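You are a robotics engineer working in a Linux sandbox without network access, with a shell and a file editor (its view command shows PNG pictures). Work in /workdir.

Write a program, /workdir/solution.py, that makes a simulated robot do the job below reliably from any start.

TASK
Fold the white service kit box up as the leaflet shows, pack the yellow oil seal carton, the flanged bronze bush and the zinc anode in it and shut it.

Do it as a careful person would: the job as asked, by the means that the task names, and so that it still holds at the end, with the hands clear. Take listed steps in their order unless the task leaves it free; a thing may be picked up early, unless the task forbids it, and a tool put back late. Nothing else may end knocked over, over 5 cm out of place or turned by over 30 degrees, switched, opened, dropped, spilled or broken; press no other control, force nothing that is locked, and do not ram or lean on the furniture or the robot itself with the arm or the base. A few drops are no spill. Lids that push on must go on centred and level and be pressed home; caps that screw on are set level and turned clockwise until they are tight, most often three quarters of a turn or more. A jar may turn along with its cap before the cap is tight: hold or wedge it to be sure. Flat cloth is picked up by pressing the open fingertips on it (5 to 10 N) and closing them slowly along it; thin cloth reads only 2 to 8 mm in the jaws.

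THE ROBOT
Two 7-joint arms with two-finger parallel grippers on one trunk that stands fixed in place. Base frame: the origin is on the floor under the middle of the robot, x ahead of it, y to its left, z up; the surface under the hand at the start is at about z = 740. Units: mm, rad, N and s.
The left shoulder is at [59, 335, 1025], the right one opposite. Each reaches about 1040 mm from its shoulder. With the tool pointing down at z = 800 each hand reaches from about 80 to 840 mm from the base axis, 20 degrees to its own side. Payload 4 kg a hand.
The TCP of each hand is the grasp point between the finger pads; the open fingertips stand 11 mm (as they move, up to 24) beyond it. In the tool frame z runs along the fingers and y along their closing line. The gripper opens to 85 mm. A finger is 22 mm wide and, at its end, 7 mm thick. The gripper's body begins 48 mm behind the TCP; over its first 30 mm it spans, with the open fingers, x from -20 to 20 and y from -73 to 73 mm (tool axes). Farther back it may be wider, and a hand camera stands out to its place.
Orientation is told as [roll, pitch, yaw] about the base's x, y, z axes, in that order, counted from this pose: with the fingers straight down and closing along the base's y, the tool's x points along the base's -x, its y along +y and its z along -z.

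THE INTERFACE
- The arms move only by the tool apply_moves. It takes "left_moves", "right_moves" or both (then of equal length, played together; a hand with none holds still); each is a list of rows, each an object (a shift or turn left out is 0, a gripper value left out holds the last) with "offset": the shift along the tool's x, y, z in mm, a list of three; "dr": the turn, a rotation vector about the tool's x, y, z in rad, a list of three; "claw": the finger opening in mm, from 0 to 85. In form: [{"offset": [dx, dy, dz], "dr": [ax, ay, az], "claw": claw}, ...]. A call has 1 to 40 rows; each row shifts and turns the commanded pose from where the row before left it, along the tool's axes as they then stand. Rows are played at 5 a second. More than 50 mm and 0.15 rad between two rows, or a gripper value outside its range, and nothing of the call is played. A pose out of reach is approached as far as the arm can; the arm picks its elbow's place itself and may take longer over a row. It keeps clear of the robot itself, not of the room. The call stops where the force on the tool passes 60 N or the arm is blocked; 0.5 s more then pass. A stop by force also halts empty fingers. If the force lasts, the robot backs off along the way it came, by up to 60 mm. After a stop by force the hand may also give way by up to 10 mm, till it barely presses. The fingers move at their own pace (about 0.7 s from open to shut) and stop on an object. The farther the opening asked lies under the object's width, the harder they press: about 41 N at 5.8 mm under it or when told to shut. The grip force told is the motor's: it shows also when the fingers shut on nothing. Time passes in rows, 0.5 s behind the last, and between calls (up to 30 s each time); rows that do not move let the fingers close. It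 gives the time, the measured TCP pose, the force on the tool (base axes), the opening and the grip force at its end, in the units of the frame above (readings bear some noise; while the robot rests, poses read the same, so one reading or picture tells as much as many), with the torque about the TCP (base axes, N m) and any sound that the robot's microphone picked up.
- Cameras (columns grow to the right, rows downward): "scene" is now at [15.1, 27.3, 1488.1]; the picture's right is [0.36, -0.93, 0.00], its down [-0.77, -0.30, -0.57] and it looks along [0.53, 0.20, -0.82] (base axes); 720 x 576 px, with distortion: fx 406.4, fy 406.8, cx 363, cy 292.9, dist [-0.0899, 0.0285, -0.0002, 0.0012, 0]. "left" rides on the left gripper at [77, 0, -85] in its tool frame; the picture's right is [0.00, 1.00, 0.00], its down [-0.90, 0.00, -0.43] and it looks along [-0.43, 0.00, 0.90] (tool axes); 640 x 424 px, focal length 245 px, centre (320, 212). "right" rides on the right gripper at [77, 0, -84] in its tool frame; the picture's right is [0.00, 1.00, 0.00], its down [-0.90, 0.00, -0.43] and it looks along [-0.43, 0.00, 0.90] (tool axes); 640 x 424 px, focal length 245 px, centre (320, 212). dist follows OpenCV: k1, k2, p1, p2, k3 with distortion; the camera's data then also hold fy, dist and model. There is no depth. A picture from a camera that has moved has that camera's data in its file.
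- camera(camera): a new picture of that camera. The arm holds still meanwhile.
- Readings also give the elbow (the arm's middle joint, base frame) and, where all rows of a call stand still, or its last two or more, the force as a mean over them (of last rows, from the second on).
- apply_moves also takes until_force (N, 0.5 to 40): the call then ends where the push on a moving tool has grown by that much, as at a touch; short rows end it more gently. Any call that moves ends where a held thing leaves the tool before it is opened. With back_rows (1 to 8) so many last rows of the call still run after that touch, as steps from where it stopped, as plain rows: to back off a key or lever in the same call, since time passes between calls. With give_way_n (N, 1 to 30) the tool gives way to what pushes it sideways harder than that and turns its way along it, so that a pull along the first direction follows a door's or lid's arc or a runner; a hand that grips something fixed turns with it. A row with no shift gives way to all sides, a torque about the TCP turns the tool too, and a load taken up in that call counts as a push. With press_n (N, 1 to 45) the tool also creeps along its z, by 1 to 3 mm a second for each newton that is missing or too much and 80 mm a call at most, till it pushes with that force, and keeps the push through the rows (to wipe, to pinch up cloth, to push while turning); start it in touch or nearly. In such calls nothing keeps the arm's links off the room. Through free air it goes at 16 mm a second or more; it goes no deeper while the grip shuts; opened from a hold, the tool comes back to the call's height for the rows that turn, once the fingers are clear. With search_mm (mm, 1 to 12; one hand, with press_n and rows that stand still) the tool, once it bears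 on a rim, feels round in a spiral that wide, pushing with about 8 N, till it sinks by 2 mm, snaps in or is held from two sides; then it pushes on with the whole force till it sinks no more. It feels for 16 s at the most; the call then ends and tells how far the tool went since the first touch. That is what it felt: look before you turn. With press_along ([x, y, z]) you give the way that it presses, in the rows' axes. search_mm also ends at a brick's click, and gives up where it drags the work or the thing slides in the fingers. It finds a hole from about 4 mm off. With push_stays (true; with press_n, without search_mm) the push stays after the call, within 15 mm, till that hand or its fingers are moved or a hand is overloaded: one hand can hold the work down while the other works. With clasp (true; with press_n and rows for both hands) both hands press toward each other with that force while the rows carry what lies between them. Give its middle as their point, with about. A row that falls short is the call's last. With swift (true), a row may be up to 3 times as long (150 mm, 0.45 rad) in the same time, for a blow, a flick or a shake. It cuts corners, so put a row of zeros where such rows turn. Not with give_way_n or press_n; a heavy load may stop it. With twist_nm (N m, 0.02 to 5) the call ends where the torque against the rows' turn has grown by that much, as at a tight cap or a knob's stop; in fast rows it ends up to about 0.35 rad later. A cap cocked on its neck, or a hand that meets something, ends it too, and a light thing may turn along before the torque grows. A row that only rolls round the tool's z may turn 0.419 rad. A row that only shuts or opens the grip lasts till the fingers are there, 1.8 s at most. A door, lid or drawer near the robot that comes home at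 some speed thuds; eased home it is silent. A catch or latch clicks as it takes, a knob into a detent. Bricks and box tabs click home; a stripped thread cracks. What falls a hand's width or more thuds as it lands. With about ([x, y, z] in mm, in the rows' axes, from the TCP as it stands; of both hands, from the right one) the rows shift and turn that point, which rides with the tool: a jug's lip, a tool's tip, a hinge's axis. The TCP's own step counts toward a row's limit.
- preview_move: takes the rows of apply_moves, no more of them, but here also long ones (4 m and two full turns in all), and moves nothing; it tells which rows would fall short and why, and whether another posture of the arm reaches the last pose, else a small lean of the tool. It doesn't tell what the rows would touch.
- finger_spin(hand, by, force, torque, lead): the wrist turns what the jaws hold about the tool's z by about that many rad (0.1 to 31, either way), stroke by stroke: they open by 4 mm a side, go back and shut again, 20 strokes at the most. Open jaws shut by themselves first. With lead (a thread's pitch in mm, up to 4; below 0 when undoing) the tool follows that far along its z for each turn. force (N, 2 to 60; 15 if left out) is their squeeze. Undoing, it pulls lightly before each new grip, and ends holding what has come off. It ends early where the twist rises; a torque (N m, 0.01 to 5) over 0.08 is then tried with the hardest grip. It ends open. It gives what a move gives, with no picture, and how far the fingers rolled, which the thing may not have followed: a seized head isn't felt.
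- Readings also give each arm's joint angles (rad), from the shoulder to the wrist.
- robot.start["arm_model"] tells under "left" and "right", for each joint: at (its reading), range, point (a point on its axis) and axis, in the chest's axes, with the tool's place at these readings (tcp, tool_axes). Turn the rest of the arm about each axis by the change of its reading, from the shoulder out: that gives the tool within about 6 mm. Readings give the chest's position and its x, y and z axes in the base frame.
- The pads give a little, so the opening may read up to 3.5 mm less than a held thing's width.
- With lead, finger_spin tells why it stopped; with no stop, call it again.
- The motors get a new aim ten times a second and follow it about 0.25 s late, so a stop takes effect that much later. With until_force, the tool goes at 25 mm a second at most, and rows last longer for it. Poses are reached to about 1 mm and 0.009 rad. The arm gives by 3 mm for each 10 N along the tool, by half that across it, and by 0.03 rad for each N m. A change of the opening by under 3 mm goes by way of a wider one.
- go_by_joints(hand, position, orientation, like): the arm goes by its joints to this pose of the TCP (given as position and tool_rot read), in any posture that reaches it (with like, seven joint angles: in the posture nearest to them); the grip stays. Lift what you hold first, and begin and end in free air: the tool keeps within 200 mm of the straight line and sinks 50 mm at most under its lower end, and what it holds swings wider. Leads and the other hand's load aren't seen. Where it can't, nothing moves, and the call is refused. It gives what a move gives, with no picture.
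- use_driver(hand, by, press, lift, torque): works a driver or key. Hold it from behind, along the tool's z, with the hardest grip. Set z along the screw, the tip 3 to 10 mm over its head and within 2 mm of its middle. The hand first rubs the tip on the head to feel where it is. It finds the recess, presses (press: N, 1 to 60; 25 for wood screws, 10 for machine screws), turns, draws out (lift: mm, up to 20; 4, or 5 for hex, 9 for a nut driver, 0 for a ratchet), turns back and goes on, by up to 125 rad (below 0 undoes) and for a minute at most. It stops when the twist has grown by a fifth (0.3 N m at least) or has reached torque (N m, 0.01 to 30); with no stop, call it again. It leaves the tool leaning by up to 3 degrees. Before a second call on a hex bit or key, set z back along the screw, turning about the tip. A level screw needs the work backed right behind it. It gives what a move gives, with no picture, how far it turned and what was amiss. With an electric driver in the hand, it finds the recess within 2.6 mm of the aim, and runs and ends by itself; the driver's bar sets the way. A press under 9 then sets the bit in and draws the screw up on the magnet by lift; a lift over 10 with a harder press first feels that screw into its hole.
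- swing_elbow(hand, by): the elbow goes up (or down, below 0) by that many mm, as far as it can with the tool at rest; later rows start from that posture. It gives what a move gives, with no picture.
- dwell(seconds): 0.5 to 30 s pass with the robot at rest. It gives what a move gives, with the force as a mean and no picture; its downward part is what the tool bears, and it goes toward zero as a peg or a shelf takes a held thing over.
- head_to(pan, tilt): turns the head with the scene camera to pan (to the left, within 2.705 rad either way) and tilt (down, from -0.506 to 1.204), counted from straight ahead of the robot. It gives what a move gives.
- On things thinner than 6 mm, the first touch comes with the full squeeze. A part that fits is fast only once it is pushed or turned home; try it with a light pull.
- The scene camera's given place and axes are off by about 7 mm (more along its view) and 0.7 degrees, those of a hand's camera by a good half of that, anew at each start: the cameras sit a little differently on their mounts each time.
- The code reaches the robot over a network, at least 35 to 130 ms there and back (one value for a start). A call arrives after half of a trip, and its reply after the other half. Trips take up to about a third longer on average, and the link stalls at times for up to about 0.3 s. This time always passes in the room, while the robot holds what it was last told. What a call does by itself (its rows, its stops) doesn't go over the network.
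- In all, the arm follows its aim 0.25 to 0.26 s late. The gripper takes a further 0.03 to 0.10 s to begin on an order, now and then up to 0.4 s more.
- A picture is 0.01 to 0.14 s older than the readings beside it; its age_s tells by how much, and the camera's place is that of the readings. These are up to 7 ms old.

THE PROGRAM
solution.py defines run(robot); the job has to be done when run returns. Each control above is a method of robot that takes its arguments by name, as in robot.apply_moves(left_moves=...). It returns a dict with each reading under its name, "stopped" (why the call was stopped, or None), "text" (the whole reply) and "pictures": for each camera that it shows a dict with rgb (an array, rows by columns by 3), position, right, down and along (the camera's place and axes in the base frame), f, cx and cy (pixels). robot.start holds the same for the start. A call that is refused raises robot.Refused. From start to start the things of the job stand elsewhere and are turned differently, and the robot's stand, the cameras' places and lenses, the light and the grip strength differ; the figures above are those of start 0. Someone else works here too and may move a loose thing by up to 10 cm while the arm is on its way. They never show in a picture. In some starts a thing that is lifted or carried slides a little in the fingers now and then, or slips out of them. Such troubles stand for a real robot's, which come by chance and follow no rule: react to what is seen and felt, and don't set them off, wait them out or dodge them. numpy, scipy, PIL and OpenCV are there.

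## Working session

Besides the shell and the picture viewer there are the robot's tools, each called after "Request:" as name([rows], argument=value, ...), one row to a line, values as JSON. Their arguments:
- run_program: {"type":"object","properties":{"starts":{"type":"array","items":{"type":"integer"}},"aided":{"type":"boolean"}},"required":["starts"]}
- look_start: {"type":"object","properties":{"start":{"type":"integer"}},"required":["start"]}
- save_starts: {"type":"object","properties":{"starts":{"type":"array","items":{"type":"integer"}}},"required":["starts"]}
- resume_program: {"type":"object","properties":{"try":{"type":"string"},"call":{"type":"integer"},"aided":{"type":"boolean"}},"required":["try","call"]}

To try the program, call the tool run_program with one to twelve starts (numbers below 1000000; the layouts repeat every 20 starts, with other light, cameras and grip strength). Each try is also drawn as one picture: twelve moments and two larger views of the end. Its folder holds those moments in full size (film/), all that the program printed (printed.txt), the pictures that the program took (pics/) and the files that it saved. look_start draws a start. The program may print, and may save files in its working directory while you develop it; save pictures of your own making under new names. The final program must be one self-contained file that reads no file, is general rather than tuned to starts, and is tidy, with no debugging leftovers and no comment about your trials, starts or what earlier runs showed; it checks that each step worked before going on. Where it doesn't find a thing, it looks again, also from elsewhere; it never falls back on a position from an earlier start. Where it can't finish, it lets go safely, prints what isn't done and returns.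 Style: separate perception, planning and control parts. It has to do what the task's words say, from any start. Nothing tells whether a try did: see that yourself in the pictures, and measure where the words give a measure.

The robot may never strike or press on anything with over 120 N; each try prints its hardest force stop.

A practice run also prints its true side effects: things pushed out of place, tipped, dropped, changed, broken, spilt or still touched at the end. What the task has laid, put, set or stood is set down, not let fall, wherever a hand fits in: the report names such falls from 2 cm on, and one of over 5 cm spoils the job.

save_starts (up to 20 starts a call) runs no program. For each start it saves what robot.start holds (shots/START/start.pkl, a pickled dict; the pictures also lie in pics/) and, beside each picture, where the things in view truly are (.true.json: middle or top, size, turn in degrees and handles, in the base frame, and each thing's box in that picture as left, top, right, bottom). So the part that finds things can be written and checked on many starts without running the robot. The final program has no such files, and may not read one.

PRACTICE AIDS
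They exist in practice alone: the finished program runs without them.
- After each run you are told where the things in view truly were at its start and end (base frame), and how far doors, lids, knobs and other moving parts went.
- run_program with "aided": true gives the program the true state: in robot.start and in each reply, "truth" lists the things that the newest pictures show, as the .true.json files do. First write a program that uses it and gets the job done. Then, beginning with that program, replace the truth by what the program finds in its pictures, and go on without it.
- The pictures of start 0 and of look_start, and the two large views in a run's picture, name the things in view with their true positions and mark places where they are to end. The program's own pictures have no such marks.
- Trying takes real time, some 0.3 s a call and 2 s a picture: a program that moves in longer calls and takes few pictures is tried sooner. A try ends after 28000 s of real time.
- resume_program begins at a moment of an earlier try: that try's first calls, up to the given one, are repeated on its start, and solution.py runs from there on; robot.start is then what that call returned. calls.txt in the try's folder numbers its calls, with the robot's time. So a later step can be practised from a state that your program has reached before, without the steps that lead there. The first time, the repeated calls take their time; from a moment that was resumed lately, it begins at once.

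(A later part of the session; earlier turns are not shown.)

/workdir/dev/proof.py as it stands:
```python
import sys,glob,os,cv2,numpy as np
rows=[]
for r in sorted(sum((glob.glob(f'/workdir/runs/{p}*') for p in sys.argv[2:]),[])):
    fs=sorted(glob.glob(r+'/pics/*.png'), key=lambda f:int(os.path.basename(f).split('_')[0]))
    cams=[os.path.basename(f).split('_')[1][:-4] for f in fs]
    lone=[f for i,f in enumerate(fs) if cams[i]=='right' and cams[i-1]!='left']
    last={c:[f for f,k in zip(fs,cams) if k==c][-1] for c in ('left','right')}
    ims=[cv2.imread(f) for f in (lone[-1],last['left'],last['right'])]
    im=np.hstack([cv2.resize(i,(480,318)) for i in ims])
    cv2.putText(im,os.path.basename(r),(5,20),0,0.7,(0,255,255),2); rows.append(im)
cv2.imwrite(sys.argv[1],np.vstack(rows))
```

View /tmp/p1.png

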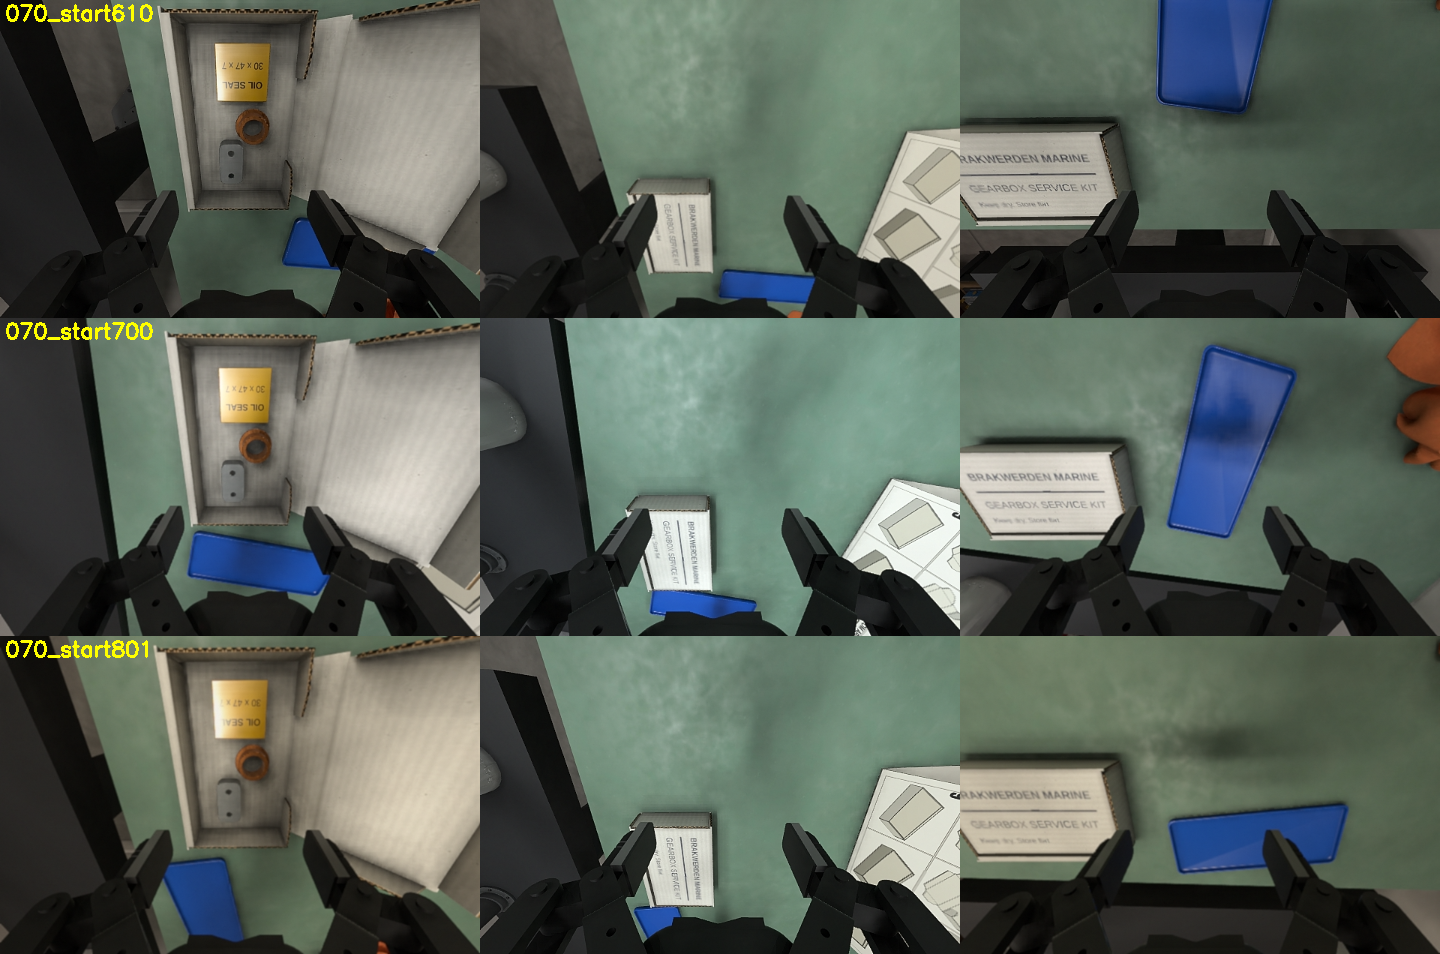

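View /tmp/p2.png

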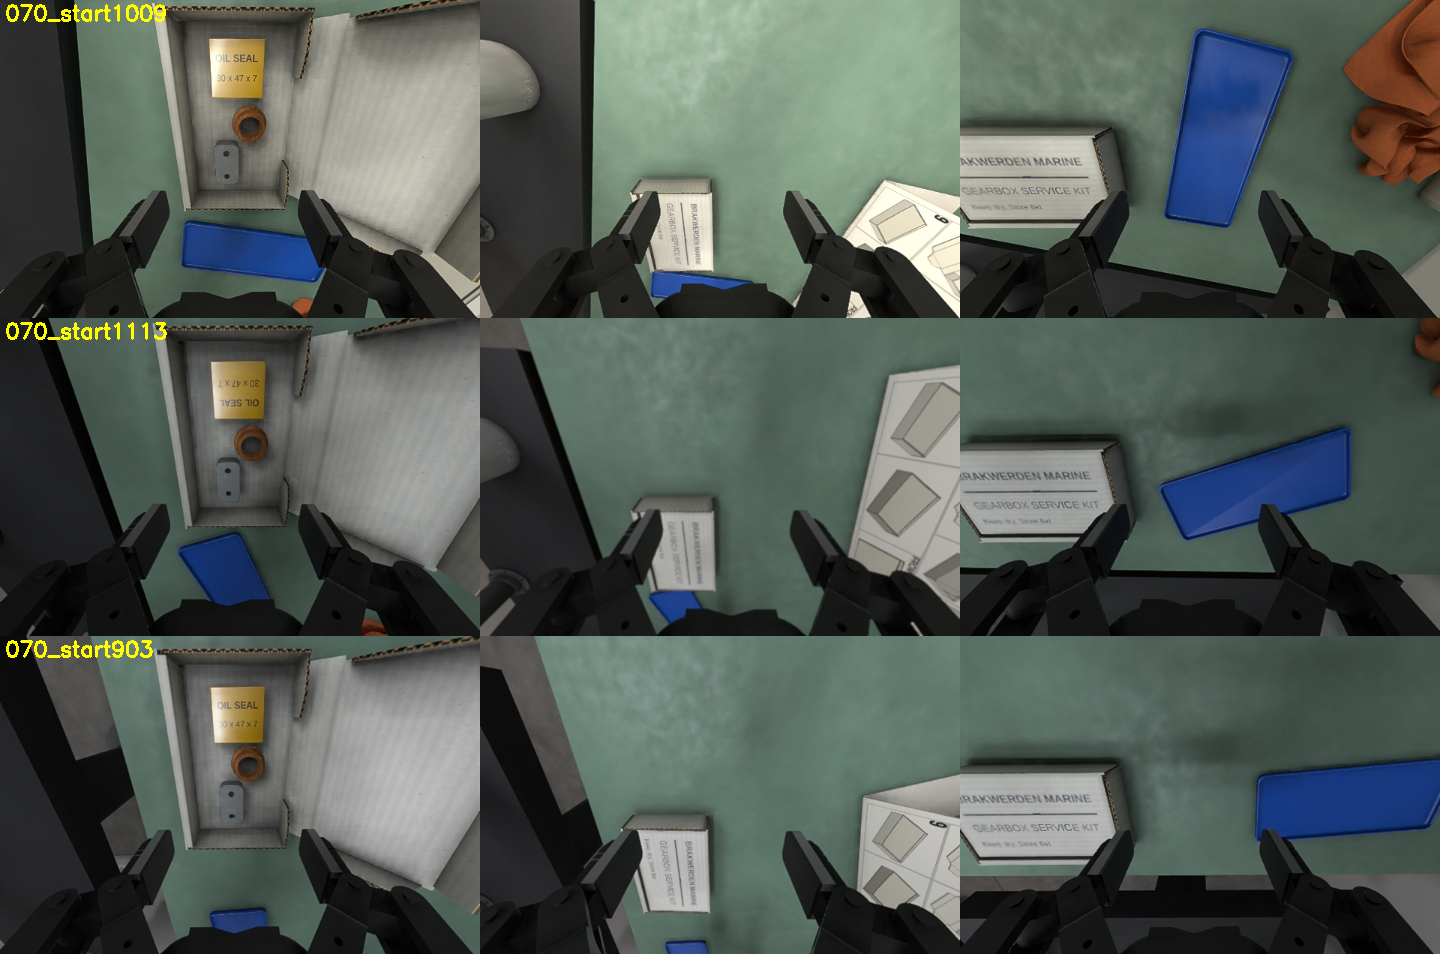

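Request:
run_program(starts=[1217,1319,1404,1505,1606,1708,1811,1912])

```text
start 1217: the program ran to its end; ended at 638 s after 373 calls; force stops 0; side effects: none; picture: runs/071_start1217/film.png
truly, at the start (base frame, mm): white service kit box middle [361.0, 183.0, 741.0], turned -93.0 degrees; yellow oil seal carton middle [299.0, -78.0, 753.0], turned 64.0 degrees; white service kit box inside top [362.0, 183.0, 743.0], turned -93.0 degrees; flanged bronze bush middle [373.0, -114.0, 755.0], turned 64.0 degrees; zinc anode middle [445.0, -149.0, 753.0], turned 64.0 degrees; white service kit box left lid wing middle [536.0, 287.0, 741.0], turned to 0.0 degrees (shut 90.0, open 0.0); white service kit box left back ear middle [452.0, 301.0, 741.0], turned to 0.0 degrees (shut 90.0, open 0.0); white service kit box lid middle [527.0, 174.0, 741.0], turned to -0.0 degrees (shut 90.0, open 0.0); white service kit box back wall middle [446.0, 179.0, 741.0], turned to -0.0 degrees (shut 90.0, open 0.0); white service kit box lid flap middle [603.0, 170.0, 741.0], turned to 0.0 degrees (shut 90.0, open 0.0); white service kit box left side middle [367.0, 306.0, 741.0], turned to 0.0 degrees (shut 90.0, open 0.0); orange towel middle [580.0, -341.0, 761.0]; blue picking tray middle [373.0, -114.0, 745.0], turned 64.0 degrees; leaflet middle [771.0, 206.0, 873.0], turned -97.0 degrees; white service kit box right lid wing middle [523.0, 61.0, 741.0], turned to 0.0 degrees (shut 90.0, open 0.0); white service kit box right back ear middle [439.0, 56.0, 741.0], turned to 0.0 degrees (shut 90.0, open 0.0)
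truly, at the end (base frame, mm): white service kit box inside top [332.0, 132.0, 743.0], turned -83.0 degrees; blue picking tray middle [373.0, -114.0, 745.0], turned 64.0 degrees; white service kit box right lid wing middle [346.0, 37.0, 767.0], turned to 94.8 degrees (shut 90.0, open 0.0); white service kit box right side middle [342.0, 31.0, 763.0], turned to 91.6 degrees (shut 90.0, open 0.0); white service kit box right back ear middle [400.0, 63.0, 762.0], turned to 89.4 degrees (shut 90.0, open 0.0); white service kit box left lid wing middle [323.0, 227.0, 767.0], turned to 94.5 degrees (shut 90.0, open 0.0); white service kit box left back ear middle [381.0, 215.0, 762.0], turned to 89.4 degrees (shut 90.0, open 0.0); white service kit box left side middle [318.0, 232.0, 763.0], turned to 91.6 degrees (shut 90.0, open 0.0); white service kit box lid middle [337.0, 132.0, 783.0], turned to 94.2 degrees (shut 90.0, open 0.0); white service kit box back wall middle [395.0, 139.0, 763.0], turned to 87.2 degrees (shut 90.0, open 0.0); white service kit box wall top middle [270.0, 124.0, 784.0], turned to 93.7 degrees (shut 90.0, open 0.0); white service kit box lid flap middle [278.0, 125.0, 764.0], turned to 85.2 degrees (shut 90.0, open 0.0); white service kit box inner wall middle [273.0, 125.0, 763.0], turned to 85.4 degrees (shut 90.0, open 0.0); white service kit box front wall middle [266.0, 124.0, 763.0], turned to 89.3 degrees (shut 90.0, open 0.0); orange towel middle [580.0, -341.0, 761.0]; leaflet middle [771.0, 206.0, 873.0], turned -97.0 degrees
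truly, parts that move: white service kit box left lid wing turns from 90 (shut) to 0 (open) degrees: 0 at the start, 0 to 161 on the way, 94.5 at the end; white service kit box left back ear turns from 90 (shut) to 0 (open) degrees: 0 at the start, -51.4 to 159.8 on the way, 89.4 at the end; white service kit box lid turns from 90 (shut) to 0 (open) degrees: -0 at the start, -0.1 to 94.3 on the way, 94.2 at the end; white service kit box back wall turns from 90 (shut) to 0 (open) degrees: -0 at the start, -0.1 to 90.6 on the way, 87.2 at the end; white service kit box lid flap turns from 90 (shut) to 0 (open) degrees: 0 at the start, 0 to 108.6 on the way, 85.2 at the end; white service kit box left side turns from 90 (shut) to 0 (open) degrees: 0 at the start, -0.1 to 152.5 on the way, 91.6 at the end; white service kit box right lid wing turns from 90 (shut) to 0 (open) degrees: 0 at the start, 0 to 161.8 on the way, 94.8 at the end; white service kit box right back ear turns from 90 (shut) to 0 (open) degrees: 0 at the start, -58.9 to 160.6 on the way, 89.4 at the end
The box is folded, packed and shut.

start 1319: the program ran to its end; ended at 661 s after 391 calls; force stops 0; side effects: none; picture: runs/071_start1319/film.png
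truly, at the start (base frame, mm): white service kit box middle [412.0, 190.0, 741.0], turned -97.0 degrees; yellow oil seal carton middle [319.0, -200.0, 753.0], turned 147.0 degrees; white service kit box inside top [413.0, 190.0, 743.0], turned -97.0 degrees; flanged bronze bush middle [364.0, -131.0, 755.0], turned 147.0 degrees; zinc anode middle [407.0, -64.0, 753.0], turned 147.0 degrees; orange towel middle [580.0, -241.0, 761.0]; blue picking tray middle [364.0, -131.0, 745.0], turned 147.0 degrees; grey boot sock middle [547.0, -403.0, 769.0]; white service kit box back wall middle [497.0, 179.0, 741.0], turned to -0.0 degrees (shut 90.0, open 0.0); shallow grey crate middle [610.0, -410.0, 762.0], turned -90.0 degrees; white service kit box front wall middle [326.0, 200.0, 741.0], turned to -0.0 degrees (shut 90.0, open 0.0); white service kit box right side middle [397.0, 68.0, 741.0], turned to 0.0 degrees (shut 90.0, open 0.0); white service kit box right back ear middle [481.0, 58.0, 741.0], turned to 0.0 degrees (shut 90.0, open 0.0); white service kit box wall top middle [302.0, 203.0, 741.0], turned to -0.0 degrees (shut 90.0, open 0.0); grey boot sock middle [674.0, -410.0, 763.0]; white service kit box left side middle [426.0, 312.0, 741.0], turned to 0.0 degrees (shut 90.0, open 0.0)
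truly, at the end (base frame, mm): white service kit box middle [364.0, 148.0, 741.0], turned -89.0 degrees; white service kit box inside top [366.0, 148.0, 743.0], turned -89.0 degrees; white service kit box right lid wing middle [370.0, 53.0, 767.0], turned to 96.3 degrees (shut 90.0, open 0.0); white service kit box right side middle [365.0, 47.0, 763.0], turned to 91.5 degrees (shut 90.0, open 0.0); blue picking tray middle [364.0, -131.0, 745.0], turned 147.0 degrees; white service kit box right back ear middle [426.0, 73.0, 762.0], turned to 89.4 degrees (shut 90.0, open 0.0); white service kit box left lid wing middle [367.0, 244.0, 767.0], turned to 95.5 degrees (shut 90.0, open 0.0); white service kit box left side middle [363.0, 249.0, 763.0], turned to 91.6 degrees (shut 90.0, open 0.0); white service kit box lid middle [371.0, 148.0, 783.0], turned to 94.2 degrees (shut 90.0, open 0.0); white service kit box back wall middle [429.0, 149.0, 763.0], turned to 87.2 degrees (shut 90.0, open 0.0); white service kit box wall top middle [303.0, 148.0, 785.0], turned to 90.3 degrees (shut 90.0, open 0.0); white service kit box lid flap middle [311.0, 148.0, 764.0], turned to 85.1 degrees (shut 90.0, open 0.0); white service kit box inner wall middle [307.0, 148.0, 763.0], turned to 89.0 degrees (shut 90.0, open 0.0); white service kit box front wall middle [300.0, 148.0, 763.0], turned to 89.3 degrees (shut 90.0, open 0.0); orange towel middle [580.0, -241.0, 761.0]; leaflet middle [774.0, 323.0, 873.0], turned -80.0 degrees
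truly, parts that move: white service kit box back wall turns from 90 (shut) to 0 (open) degrees: -0 at the start, -0.1 to 90.6 on the way, 87.2 at the end; white service kit box front wall turns from 90 (shut) to 0 (open) degrees: -0 at the start, -0 to 90.6 on the way, 89.3 at the end; white service kit box right side turns from 90 (shut) to 0 (open) degrees: 0 at the start, -0.1 to 147.4 on the way, 91.5 at the end; white service kit box right back ear turns from 90 (shut) to 0 (open) degrees: 0 at the start, -31 to 156.9 on the way, 89.4 at the end; white service kit box wall top turns from 90 (shut) to 0 (open) degrees: -0 at the start, -0 to 98.6 on the way, 90.3 at the end; white service kit box left side turns from 90 (shut) to 0 (open) degrees: 0 at the start, 0 to 154.3 on the way, 91.6 at the end; white service kit box left front ear turns from 90 (shut) to 0 (open) degrees: -0 at the start, -57.9 to 158.4 on the way, 89.6 at the end; white service kit box right lid wing turns from 90 (shut) to 0 (open) degrees: 0 at the start, 0 to 164.4 on the way, 96.3 at the end
Try 1 to pack the zinc anode: the zinc anode is not between the fingers.
The box is folded, packed and shut.

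start 1404: the program ran to its end; ended at 640 s after 373 calls; force stops 0; side effects: none; picture: runs/071_start1404/film.png
truly, at the start (base frame, mm): white service kit box middle [551.0, 108.0, 741.0], turned -86.0 degrees; yellow oil seal carton middle [712.0, -135.0, 753.0], turned -96.0 degrees; white service kit box inside top [552.0, 108.0, 743.0], turned -86.0 degrees; flanged bronze bush middle [630.0, -126.0, 755.0], turned -96.0 degrees; zinc anode middle [551.0, -117.0, 753.0], turned -96.0 degrees; white service kit box front wall middle [465.0, 102.0, 741.0], turned to -0.0 degrees (shut 90.0, open 0.0); white service kit box wall top middle [440.0, 101.0, 741.0], turned to -0.0 degrees (shut 90.0, open 0.0); white service kit box left side middle [542.0, 231.0, 741.0], turned to 0.0 degrees (shut 90.0, open 0.0); white service kit box back wall middle [636.0, 114.0, 741.0], turned to -0.0 degrees (shut 90.0, open 0.0); white service kit box left front ear middle [455.0, 225.0, 741.0], turned to -0.0 degrees (shut 90.0, open 0.0); white service kit box inner wall middle [416.0, 99.0, 741.0], turned to 0.0 degrees (shut 90.0, open 0.0); white service kit box left back ear middle [627.0, 237.0, 741.0], turned to 0.0 degrees (shut 90.0, open 0.0); white service kit box right side middle [559.0, -15.0, 741.0], turned to 0.0 degrees (shut 90.0, open 0.0); white service kit box right front ear middle [472.0, -21.0, 741.0], turned to -0.0 degrees (shut 90.0, open 0.0); white service kit box right back ear middle [644.0, -8.0, 741.0], turned to 0.0 degrees (shut 90.0, open 0.0); white service kit box lid middle [717.0, 120.0, 741.0], turned to -0.0 degrees (shut 90.0, open 0.0)
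truly, at the end (base frame, mm): white service kit box inside top [452.0, 142.0, 743.0], turned -89.0 degrees; white service kit box right lid wing middle [457.0, 48.0, 768.0], turned to 99.4 degrees (shut 90.0, open 0.0); white service kit box right side middle [452.0, 41.0, 763.0], turned to 91.6 degrees (shut 90.0, open 0.0); white service kit box right back ear middle [513.0, 66.0, 762.0], turned to 89.4 degrees (shut 90.0, open 0.0); blue picking tray middle [630.0, -126.0, 745.0], turned -96.0 degrees; white service kit box left lid wing middle [454.0, 237.0, 767.0], turned to 96.9 degrees (shut 90.0, open 0.0); white service kit box left side middle [449.0, 243.0, 763.0], turned to 91.6 degrees (shut 90.0, open 0.0); white service kit box lid middle [458.0, 142.0, 783.0], turned to 94.0 degrees (shut 90.0, open 0.0); white service kit box back wall middle [516.0, 143.0, 763.0], turned to 87.2 degrees (shut 90.0, open 0.0); white service kit box wall top middle [390.0, 141.0, 784.0], turned to 90.8 degrees (shut 90.0, open 0.0); white service kit box lid flap middle [398.0, 141.0, 765.0], turned to 85.5 degrees (shut 90.0, open 0.0); white service kit box inner wall middle [393.0, 141.0, 763.0], turned to 88.3 degrees (shut 90.0, open 0.0); white service kit box front wall middle [386.0, 141.0, 763.0], turned to 89.3 degrees (shut 90.0, open 0.0)
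truly, parts that move: white service kit box front wall turns from 90 (shut) to 0 (open) degrees: -0 at the start, -0 to 90.6 on the way, 89.3 at the end; white service kit box wall top turns from 90 (shut) to 0 (open) degrees: -0 at the start, -0.2 to 98.6 on the way, 90.8 at the end; white service kit box left side turns from 90 (shut) to 0 (open) degrees: 0 at the start, 0 to 152.2 on the way, 91.6 at the end; white service kit box back wall turns from 90 (shut) to 0 (open) degrees: -0 at the start, -0 to 90.6 on the way, 87.2 at the end; white service kit box left front ear turns from 90 (shut) to 0 (open) degrees: -0 at the start, -50 to 158.7 on the way, 89.6 at the end; white service kit box inner wall turns from 90 (shut) to 0 (open) degrees: 0 at the start, 0 to 109.6 on the way, 88.3 at the end; white service kit box left back ear turns from 90 (shut) to 0 (open) degrees: 0 at the start, -49.9 to 157.6 on the way, 87.7 at the end; white service kit box right side turns from 90 (shut) to 0 (open) degrees: 0 at the start, 0 to 153.1 on the way, 91.6 at the end
The box is folded, packed and shut.

start 1505: the program ran to its end; ended at 598 s after 348 calls; force stops 0; side effects: none; picture: runs/071_start1505/film.png
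truly, at the start (base frame, mm): white service kit box middle [434.0, 160.0, 741.0], turned -94.0 degrees; yellow oil seal carton middle [507.0, -160.0, 753.0], turned 109.0 degrees; white service kit box inside top [435.0, 160.0, 743.0], turned -94.0 degrees; flanged bronze bush middle [584.0, -133.0, 755.0], turned 109.0 degrees; zinc anode middle [659.0, -106.0, 753.0], turned 109.0 degrees; white service kit box back wall middle [519.0, 154.0, 741.0], turned to -0.0 degrees (shut 90.0, open 0.0); white service kit box left back ear middle [528.0, 277.0, 741.0], turned to 0.0 degrees (shut 90.0, open 0.0); white service kit box lid middle [600.0, 148.0, 741.0], turned to -0.0 degrees (shut 90.0, open 0.0); white service kit box left side middle [443.0, 283.0, 741.0], turned to 0.0 degrees (shut 90.0, open 0.0); white service kit box left lid wing middle [611.0, 261.0, 741.0], turned to 0.0 degrees (shut 90.0, open 0.0); white service kit box right back ear middle [510.0, 32.0, 741.0], turned to 0.0 degrees (shut 90.0, open 0.0); white service kit box front wall middle [348.0, 167.0, 741.0], turned to -0.0 degrees (shut 90.0, open 0.0); white service kit box lid flap middle [675.0, 143.0, 741.0], turned to 0.0 degrees (shut 90.0, open 0.0); white service kit box right side middle [425.0, 38.0, 741.0], turned to 0.0 degrees (shut 90.0, open 0.0); white service kit box right lid wing middle [594.0, 36.0, 741.0], turned to 0.0 degrees (shut 90.0, open 0.0); white service kit box wall top middle [323.0, 169.0, 741.0], turned to -0.0 degrees (shut 90.0, open 0.0)
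truly, at the end (base frame, mm): white service kit box middle [420.0, 168.0, 741.0], turned -91.0 degrees; white service kit box inside top [421.0, 168.0, 743.0], turned -91.0 degrees; white service kit box right lid wing middle [423.0, 73.0, 768.0], turned to 98.5 degrees (shut 90.0, open 0.0); white service kit box right side middle [418.0, 66.0, 763.0], turned to 89.3 degrees (shut 90.0, open 0.0); white service kit box right back ear middle [479.0, 89.0, 763.0], turned to 89.3 degrees (shut 90.0, open 0.0); blue picking tray middle [584.0, -133.0, 745.0], turned 109.0 degrees; white service kit box left back ear middle [482.0, 244.0, 763.0], turned to 89.3 degrees (shut 90.0, open 0.0); white service kit box left lid wing middle [426.0, 262.0, 768.0], turned to 100.1 degrees (shut 90.0, open 0.0); white service kit box left side middle [421.0, 269.0, 763.0], turned to 89.3 degrees (shut 90.0, open 0.0); white service kit box lid middle [427.0, 168.0, 784.0], turned to 93.6 degrees (shut 90.0, open 0.0); white service kit box back wall middle [485.0, 167.0, 763.0], turned to 87.1 degrees (shut 90.0, open 0.0); white service kit box wall top middle [359.0, 169.0, 785.0], turned to 90.2 degrees (shut 90.0, open 0.0); white service kit box lid flap middle [367.0, 169.0, 766.0], turned to 85.9 degrees (shut 90.0, open 0.0); white service kit box inner wall middle [362.0, 169.0, 763.0], turned to 88.9 degrees (shut 90.0, open 0.0); white service kit box front wall middle [355.0, 169.0, 763.0], turned to 89.3 degrees (shut 90.0, open 0.0); orange towel middle [680.0, -341.0, 761.0]
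truly, parts that move: white service kit box back wall turns from 90 (shut) to 0 (open) degrees: -0 at the start, -0 to 90.6 on the way, 87.1 at the end; white service kit box left back ear turns from 90 (shut) to 0 (open) degrees: 0 at the start, -47.6 to 159.8 on the way, 89.3 at the end; white service kit box lid turns from 90 (shut) to 0 (open) degrees: -0 at the start, -0.1 to 93.6 on the way, 93.6 at the end; white service kit box left side turns from 90 (shut) to 0 (open) degrees: 0 at the start, 0 to 151.5 on the way, 89.3 at the end; white service kit box left lid wing turns from 90 (shut) to 0 (open) degrees: 0 at the start, 0 to 170.6 on the way, 100.1 at the end; white service kit box right back ear turns from 90 (shut) to 0 (open) degrees: 0 at the start, -34.5 to 156.6 on the way, 89.3 at the end; white service kit box front wall turns from 90 (shut) to 0 (open) degrees: -0 at the start, -0 to 90.6 on the way, 89.3 at the end; white service kit box lid flap turns from 90 (shut) to 0 (open) degrees: 0 at the start, 0 to 106.2 on the way, 85.9 at the end
The box is folded, packed and shut.

start 1606: the program ran to its end; ended at 624 s after 358 calls; force stops 0; side effects: none; picture: runs/071_start1606/film.png
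truly, at the start (base frame, mm): white service kit box middle [416.0, 93.0, 741.0], turned -90.0 degrees; yellow oil seal carton middle [538.0, -119.0, 753.0], turned 86.0 degrees; white service kit box inside top [418.0, 93.0, 743.0], turned -90.0 degrees; flanged bronze bush middle [620.0, -125.0, 755.0], turned 86.0 degrees; zinc anode middle [700.0, -131.0, 753.0], turned 86.0 degrees; blue picking tray middle [620.0, -125.0, 745.0], turned 86.0 degrees; white service kit box left back ear middle [502.0, 216.0, 741.0], turned to 0.0 degrees (shut 90.0, open 0.0); white service kit box left lid wing middle [586.0, 205.0, 741.0], turned to 0.0 degrees (shut 90.0, open 0.0); white service kit box right back ear middle [501.0, -30.0, 741.0], turned to 0.0 degrees (shut 90.0, open 0.0); white service kit box left side middle [417.0, 216.0, 741.0], turned to 0.0 degrees (shut 90.0, open 0.0); white service kit box back wall middle [502.0, 93.0, 741.0], turned to -0.0 degrees (shut 90.0, open 0.0); white service kit box lid middle [583.0, 92.0, 741.0], turned to -0.0 degrees (shut 90.0, open 0.0); white service kit box right lid wing middle [585.0, -21.0, 741.0], turned to 0.0 degrees (shut 90.0, open 0.0); white service kit box right side middle [416.0, -30.0, 741.0], turned to 0.0 degrees (shut 90.0, open 0.0); orange towel middle [680.0, -341.0, 761.0]; white service kit box lid flap middle [659.0, 92.0, 741.0], turned to 0.0 degrees (shut 90.0, open 0.0)
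truly, at the end (base frame, mm): white service kit box middle [414.0, 142.0, 741.0], turned -90.0 degrees; white service kit box inside top [416.0, 142.0, 743.0], turned -90.0 degrees; white service kit box right side middle [415.0, 40.0, 763.0], turned to 89.4 degrees (shut 90.0, open 0.0); white service kit box right lid wing middle [420.0, 47.0, 767.0], turned to 98.1 degrees (shut 90.0, open 0.0); white service kit box right back ear middle [476.0, 65.0, 763.0], turned to 89.3 degrees (shut 90.0, open 0.0); white service kit box left lid wing middle [418.0, 237.0, 767.0], turned to 97.4 degrees (shut 90.0, open 0.0); white service kit box left side middle [413.0, 243.0, 763.0], turned to 89.9 degrees (shut 90.0, open 0.0); blue picking tray middle [620.0, -125.0, 745.0], turned 86.0 degrees; white service kit box lid middle [421.0, 142.0, 783.0], turned to 94.5 degrees (shut 90.0, open 0.0); white service kit box back wall middle [479.0, 142.0, 763.0], turned to 87.2 degrees (shut 90.0, open 0.0); white service kit box wall top middle [353.0, 141.0, 784.0], turned to 91.2 degrees (shut 90.0, open 0.0); white service kit box lid flap middle [361.0, 141.0, 764.0], turned to 84.9 degrees (shut 90.0, open 0.0); white service kit box inner wall middle [357.0, 141.0, 763.0], turned to 87.9 degrees (shut 90.0, open 0.0); white service kit box front wall middle [350.0, 141.0, 763.0], turned to 89.3 degrees (shut 90.0, open 0.0); orange towel middle [680.0, -341.0, 761.0]; leaflet middle [905.0, 41.0, 873.0], turned -100.0 degrees
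truly, parts that move: white service kit box left back ear turns from 90 (shut) to 0 (open) degrees: 0 at the start, -57.4 to 157.9 on the way, 89.3 at the end; white service kit box left lid wing turns from 90 (shut) to 0 (open) degrees: 0 at the start, 0 to 165.6 on the way, 97.4 at the end; white service kit box right back ear turns from 90 (shut) to 0 (open) degrees: 0 at the start, -42.1 to 158.6 on the way, 89.3 at the end; white service kit box left side turns from 90 (shut) to 0 (open) degrees: 0 at the start, 0 to 154.2 on the way, 89.9 at the end; white service kit box back wall turns from 90 (shut) to 0 (open) degrees: -0 at the start, -0.1 to 90.6 on the way, 87.2 at the end; white service kit box lid turns from 90 (shut) to 0 (open) degrees: -0 at the start, -0.1 to 94.5 on the way, 94.5 at the end; white service kit box right lid wing turns from 90 (shut) to 0 (open) degrees: 0 at the start, 0 to 166.9 on the way, 98.1 at the end; white service kit box right side turns from 90 (shut) to 0 (open) degrees: 0 at the start, 0 to 150.1 on the way, 89.4 at the end
The box is folded, packed and shut.

start 1708: the program ran to its end; ended at 626 s after 346 calls; force stops 0; side effects: none; picture: runs/071_start1708/film.png
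truly, at the start (base frame, mm): white service kit box middle [449.0, 151.0, 741.0], turned -91.0 degrees; yellow oil seal carton middle [484.0, -127.0, 753.0], turned -95.0 degrees; white service kit box inside top [450.0, 151.0, 743.0], turned -91.0 degrees; flanged bronze bush middle [402.0, -119.0, 755.0], turned -95.0 degrees; zinc anode middle [323.0, -112.0, 753.0], turned -95.0 degrees; blue picking tray middle [402.0, -119.0, 745.0], turned -95.0 degrees; white service kit box back wall middle [534.0, 149.0, 741.0], turned to -0.0 degrees (shut 90.0, open 0.0); white service kit box left back ear middle [537.0, 272.0, 741.0], turned to 0.0 degrees (shut 90.0, open 0.0); white service kit box left side middle [452.0, 274.0, 741.0], turned to 0.0 degrees (shut 90.0, open 0.0); white service kit box lid middle [615.0, 147.0, 741.0], turned to -0.0 degrees (shut 90.0, open 0.0); white service kit box left lid wing middle [620.0, 260.0, 741.0], turned to 0.0 degrees (shut 90.0, open 0.0); orange towel middle [630.0, -391.0, 761.0]; white service kit box front wall middle [363.0, 153.0, 741.0], turned to -0.0 degrees (shut 90.0, open 0.0); white service kit box right back ear middle [531.0, 26.0, 741.0], turned to 0.0 degrees (shut 90.0, open 0.0); white service kit box right side middle [446.0, 28.0, 741.0], turned to 0.0 degrees (shut 90.0, open 0.0); white service kit box left front ear middle [364.0, 276.0, 741.0], turned to -0.0 degrees (shut 90.0, open 0.0)
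truly, at the end (base frame, mm): white service kit box middle [439.0, 152.0, 741.0], turned -91.0 degrees; white service kit box inside top [441.0, 152.0, 743.0], turned -91.0 degrees; white service kit box right side middle [438.0, 50.0, 763.0], turned to 89.6 degrees (shut 90.0, open 0.0); white service kit box right lid wing middle [443.0, 57.0, 766.0], turned to 97.0 degrees (shut 90.0, open 0.0); white service kit box right back ear middle [499.0, 74.0, 763.0], turned to 89.3 degrees (shut 90.0, open 0.0); blue picking tray middle [402.0, -119.0, 745.0], turned -95.0 degrees; white service kit box left back ear middle [501.0, 228.0, 763.0], turned to 89.4 degrees (shut 90.0, open 0.0); white service kit box left lid wing middle [445.0, 247.0, 766.0], turned to 98.6 degrees (shut 90.0, open 0.0); white service kit box left side middle [440.0, 253.0, 763.0], turned to 90.4 degrees (shut 90.0, open 0.0); white service kit box lid middle [446.0, 152.0, 782.0], turned to 95.0 degrees (shut 90.0, open 0.0); white service kit box back wall middle [504.0, 151.0, 763.0], turned to 87.3 degrees (shut 90.0, open 0.0); white service kit box wall top middle [378.0, 153.0, 784.0], turned to 92.6 degrees (shut 90.0, open 0.0); white service kit box lid flap middle [386.0, 153.0, 762.0], turned to 84.4 degrees (shut 90.0, open 0.0); white service kit box inner wall middle [382.0, 153.0, 763.0], turned to 86.4 degrees (shut 90.0, open 0.0); white service kit box front wall middle [374.0, 153.0, 763.0], turned to 89.3 degrees (shut 90.0, open 0.0); orange towel middle [630.0, -391.0, 761.0]
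truly, parts that move: white service kit box back wall turns from 90 (shut) to 0 (open) degrees: -0 at the start, -0 to 90.6 on the way, 87.3 at the end; white service kit box left back ear turns from 90 (shut) to 0 (open) degrees: 0 at the start, -60.2 to 156.2 on the way, 89.4 at the end; white service kit box left side turns from 90 (shut) to 0 (open) degrees: 0 at the start, 0 to 155.1 on the way, 90.4 at the end; white service kit box lid turns from 90 (shut) to 0 (open) degrees: -0 at the start, -0.1 to 95.1 on the way, 95 at the end; white service kit box left lid wing turns from 90 (shut) to 0 (open) degrees: 0 at the start, 0 to 167.9 on the way, 98.6 at the end; white service kit box front wall turns from 90 (shut) to 0 (open) degrees: -0 at the start, -0 to 90.6 on the way, 89.3 at the end; white service kit box right back ear turns from 90 (shut) to 0 (open) degrees: 0 at the start, -48.9 to 157.7 on the way, 89.3 at the end; white service kit box right side turns from 90 (shut) to 0 (open) degrees: 0 at the start, 0 to 151.9 on the way, 89.6 at the end
The box is folded, packed and shut.

start 1811: the program ran to its end; ended at 651 s after 379 calls; force stops 0; side effects: none; picture: runs/071_start1811/film.png
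truly, at the start (base frame, mm): white service kit box middle [425.0, 158.0, 741.0], turned -117.0 degrees; yellow oil seal carton middle [482.0, -124.0, 753.0], turned -61.0 degrees; white service kit box inside top [426.0, 157.0, 743.0], turned -117.0 degrees; flanged bronze bush middle [410.0, -164.0, 755.0], turned -61.0 degrees; zinc anode middle [340.0, -202.0, 753.0], turned -61.0 degrees; white service kit box left back ear middle [556.0, 229.0, 741.0], turned to 0.0 degrees (shut 90.0, open 0.0); white service kit box left side middle [481.0, 268.0, 741.0], turned to 0.0 degrees (shut 90.0, open 0.0); white service kit box back wall middle [501.0, 119.0, 741.0], turned to -0.0 degrees (shut 90.0, open 0.0); blue picking tray middle [410.0, -164.0, 745.0], turned -61.0 degrees; white service kit box left lid wing middle [627.0, 182.0, 741.0], turned to 0.0 degrees (shut 90.0, open 0.0); white service kit box lid middle [573.0, 82.0, 741.0], turned to -0.0 degrees (shut 90.0, open 0.0); white service kit box left front ear middle [402.0, 307.0, 741.0], turned to -0.0 degrees (shut 90.0, open 0.0); white service kit box front wall middle [348.0, 197.0, 741.0], turned to -0.0 degrees (shut 90.0, open 0.0); white service kit box wall top middle [326.0, 208.0, 741.0], turned to -0.0 degrees (shut 90.0, open 0.0); white service kit box right lid wing middle [524.0, -19.0, 741.0], turned to 0.0 degrees (shut 90.0, open 0.0); white service kit box right back ear middle [445.0, 10.0, 741.0], turned to 0.0 degrees (shut 90.0, open 0.0)
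truly, at the end (base frame, mm): white service kit box inside top [395.0, 121.0, 743.0], turned -89.0 degrees; blue picking tray middle [410.0, -164.0, 745.0], turned -61.0 degrees; white service kit box right lid wing middle [400.0, 26.0, 767.0], turned to 98.1 degrees (shut 90.0, open 0.0); white service kit box right side middle [395.0, 20.0, 763.0], turned to 91.5 degrees (shut 90.0, open 0.0); white service kit box right back ear middle [456.0, 46.0, 762.0], turned to 89.4 degrees (shut 90.0, open 0.0); white service kit box left lid wing middle [395.0, 216.0, 767.0], turned to 97.2 degrees (shut 90.0, open 0.0); white service kit box left back ear middle [452.0, 199.0, 762.0], turned to 89.4 degrees (shut 90.0, open 0.0); white service kit box left side middle [391.0, 222.0, 763.0], turned to 91.5 degrees (shut 90.0, open 0.0); white service kit box lid middle [400.0, 121.0, 783.0], turned to 94.0 degrees (shut 90.0, open 0.0); white service kit box back wall middle [458.0, 123.0, 763.0], turned to 87.2 degrees (shut 90.0, open 0.0); white service kit box wall top middle [332.0, 120.0, 784.0], turned to 90.7 degrees (shut 90.0, open 0.0); white service kit box lid flap middle [340.0, 120.0, 765.0], turned to 85.5 degrees (shut 90.0, open 0.0); white service kit box inner wall middle [336.0, 120.0, 763.0], turned to 88.3 degrees (shut 90.0, open 0.0); white service kit box front wall middle [329.0, 120.0, 763.0], turned to 89.3 degrees (shut 90.0, open 0.0); leaflet middle [811.0, -17.0, 873.0], turned -105.0 degrees; orange towel middle [630.0, -391.0, 761.0]
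truly, parts that move: white service kit box left back ear turns from 90 (shut) to 0 (open) degrees: 0 at the start, -33.9 to 161.8 on the way, 89.4 at the end; white service kit box left side turns from 90 (shut) to 0 (open) degrees: 0 at the start, 0 to 148 on the way, 91.5 at the end; white service kit box back wall turns from 90 (shut) to 0 (open) degrees: -0 at the start, -0.1 to 90.6 on the way, 87.2 at the end; white service kit box left lid wing turns from 90 (shut) to 0 (open) degrees: 0 at the start, 0 to 165.4 on the way, 97.2 at the end; white service kit box lid turns from 90 (shut) to 0 (open) degrees: -0 at the start, -0.1 to 94 on the way, 94 at the end; white service kit box left front ear turns from 90 (shut) to 0 (open) degrees: -0 at the start, -33.9 to 159.8 on the way, 89.6 at the end; white service kit box front wall turns from 90 (shut) to 0 (open) degrees: -0 at the start, -0 to 90.7 on the way, 89.3 at the end; white service kit box wall top turns from 90 (shut) to 0 (open) degrees: -0 at the start, -0 to 98.6 on the way, 90.7 at the end
The box is folded, packed and shut.

start 1912: the program ran to its end; ended at 665 s after 373 calls; force stops 0; side effects: none; picture: runs/071_start1912/film.png
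truly, at the start (base frame, mm): white service kit box middle [449.0, 223.0, 741.0], turned -118.0 degrees; yellow oil seal carton middle [570.0, -69.0, 753.0], turned -96.0 degrees; white service kit box inside top [450.0, 222.0, 743.0], turned -118.0 degrees; flanged bronze bush middle [488.0, -60.0, 755.0], turned -96.0 degrees; zinc anode middle [409.0, -51.0, 753.0], turned -96.0 degrees; white service kit box left side middle [507.0, 332.0, 741.0], turned to 0.0 degrees (shut 90.0, open 0.0); white service kit box left back ear middle [582.0, 291.0, 741.0], turned to 0.0 degrees (shut 90.0, open 0.0); white service kit box left front ear middle [429.0, 373.0, 741.0], turned to -0.0 degrees (shut 90.0, open 0.0); white service kit box back wall middle [524.0, 183.0, 741.0], turned to -0.0 degrees (shut 90.0, open 0.0); blue picking tray middle [488.0, -60.0, 745.0], turned -96.0 degrees; white service kit box left lid wing middle [651.0, 243.0, 741.0], turned to 0.0 degrees (shut 90.0, open 0.0); white service kit box front wall middle [373.0, 264.0, 741.0], turned to -0.0 degrees (shut 90.0, open 0.0); white service kit box wall top middle [351.0, 275.0, 741.0], turned to -0.0 degrees (shut 90.0, open 0.0); white service kit box lid middle [595.0, 145.0, 741.0], turned to -0.0 degrees (shut 90.0, open 0.0); white service kit box inner wall middle [330.0, 287.0, 741.0], turned to 0.0 degrees (shut 90.0, open 0.0); orange towel middle [680.0, -291.0, 761.0]
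truly, at the end (base frame, mm): white service kit box inside top [392.0, 194.0, 743.0], turned -89.0 degrees; blue picking tray middle [488.0, -60.0, 745.0], turned -96.0 degrees; white service kit box right lid wing middle [397.0, 99.0, 767.0], turned to 98.0 degrees (shut 90.0, open 0.0); white service kit box right side middle [393.0, 93.0, 763.0], turned to 91.6 degrees (shut 90.0, open 0.0); white service kit box right back ear middle [453.0, 119.0, 762.0], turned to 89.4 degrees (shut 90.0, open 0.0); white service kit box left lid wing middle [393.0, 289.0, 767.0], turned to 98.0 degrees (shut 90.0, open 0.0); white service kit box left side middle [388.0, 295.0, 763.0], turned to 91.6 degrees (shut 90.0, open 0.0); white service kit box lid middle [398.0, 194.0, 783.0], turned to 94.0 degrees (shut 90.0, open 0.0); white service kit box back wall middle [456.0, 195.0, 763.0], turned to 87.2 degrees (shut 90.0, open 0.0); white service kit box wall top middle [329.0, 192.0, 785.0], turned to 90.5 degrees (shut 90.0, open 0.0); white service kit box lid flap middle [338.0, 192.0, 765.0], turned to 85.5 degrees (shut 90.0, open 0.0); white service kit box inner wall middle [333.0, 192.0, 763.0], turned to 88.5 degrees (shut 90.0, open 0.0); white service kit box front wall middle [326.0, 192.0, 763.0], turned to 89.3 degrees (shut 90.0, open 0.0); orange towel middle [680.0, -291.0, 761.0]
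truly, parts that move: white service kit box left side turns from 90 (shut) to 0 (open) degrees: 0 at the start, 0 to 156.1 on the way, 91.6 at the end; white service kit box left back ear turns from 90 (shut) to 0 (open) degrees: 0 at the start, -63.8 to 160 on the way, 89.4 at the end; white service kit box left front ear turns from 90 (shut) to 0 (open) degrees: -0 at the start, -63.8 to 161.7 on the way, 89.6 at the end; white service kit box back wall turns from 90 (shut) to 0 (open) degrees: -0 at the start, -0 to 90.6 on the way, 87.2 at the end; white service kit box left lid wing turns from 90 (shut) to 0 (open) degrees: 0 at the start, 0 to 166.3 on the way, 98 at the end; white service kit box front wall turns from 90 (shut) to 0 (open) degrees: -0 at the start, -0 to 90.6 on the way, 89.3 at the end; white service kit box wall top turns from 90 (shut) to 0 (open) degrees: -0 at the start, -0 to 99.1 on the way, 90.5 at the end; white service kit box lid turns from 90 (shut) to 0 (open) degrees: -0 at the start, -0.2 to 94 on the way, 94 at the end
The box is folded, packed and shut.
```

```bash
cd /workdir; python3 - <<'E'
s=open('dev/proof.py').read()
s=s.replace("(lone[-1],last['left'],last['right'])","(lone[-1],last['right'])").replace("(480,318)","(360,238)")
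s=s.replace("cv2.imwrite(sys.argv[1],np.vstack(rows))","rows+=[rows[0]*0]*(len(rows)%2)\ncv2.imwrite(sys.argv[1],np.vstack([np.hstack(rows[i:i+2]) for i in range(0,len(rows),2)]))")
open('dev/proof.py','w').write(s)
E
python3 dev/proof.py /tmp/p1.png 071; cat runs/07[01]*/printed.txt | sort | uniq -c
```

```text
     14 The box is folded, packed and shut.
      1 Try 1 to pack the zinc anode: the zinc anode is not between the fingers.
```

View /tmp/p1.png

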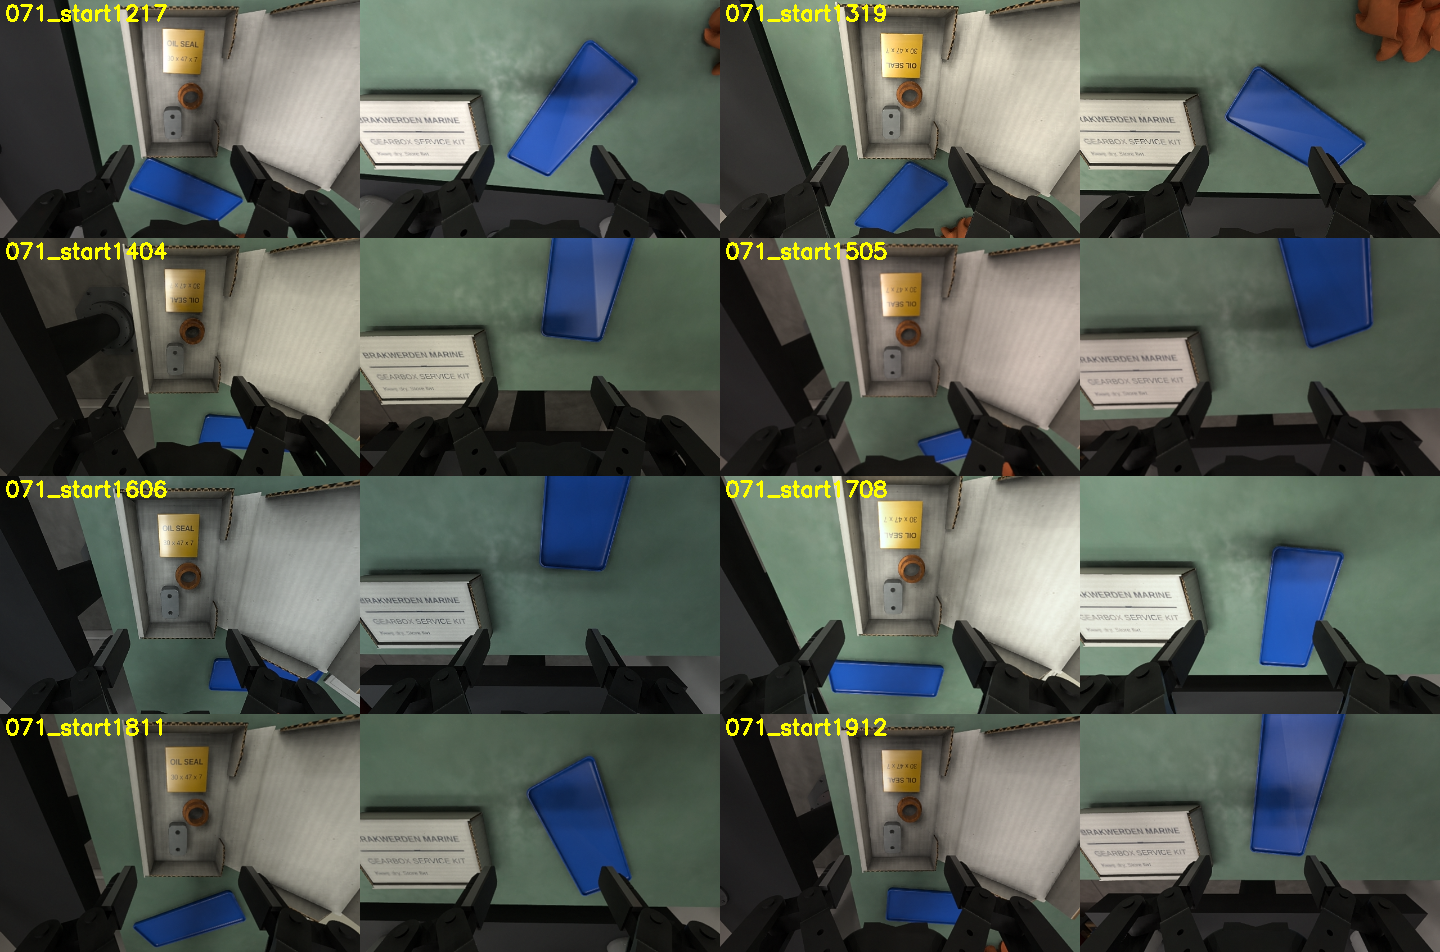

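```bash
cd /workdir; python3 - <<'E'
import glob,os,cv2,numpy as np
fs=sorted(glob.glob('runs/071_start1319/pics/*_right.png'), key=lambda f:int(os.path.basename(f).split('_')[0]))[-12:-4]
ims=[]
for f in fs:
    im=cv2.resize(cv2.imread(f),(360,238)); cv2.putText(im,os.path.basename(f),(5,20),0,0.6,(0,255,255),2); ims.append(im)
cv2.imwrite('/tmp/p1.png',np.vstack([np.hstack(ims[:4]),np.hstack(ims[4:])]))
E
```

```text
(no output)
```

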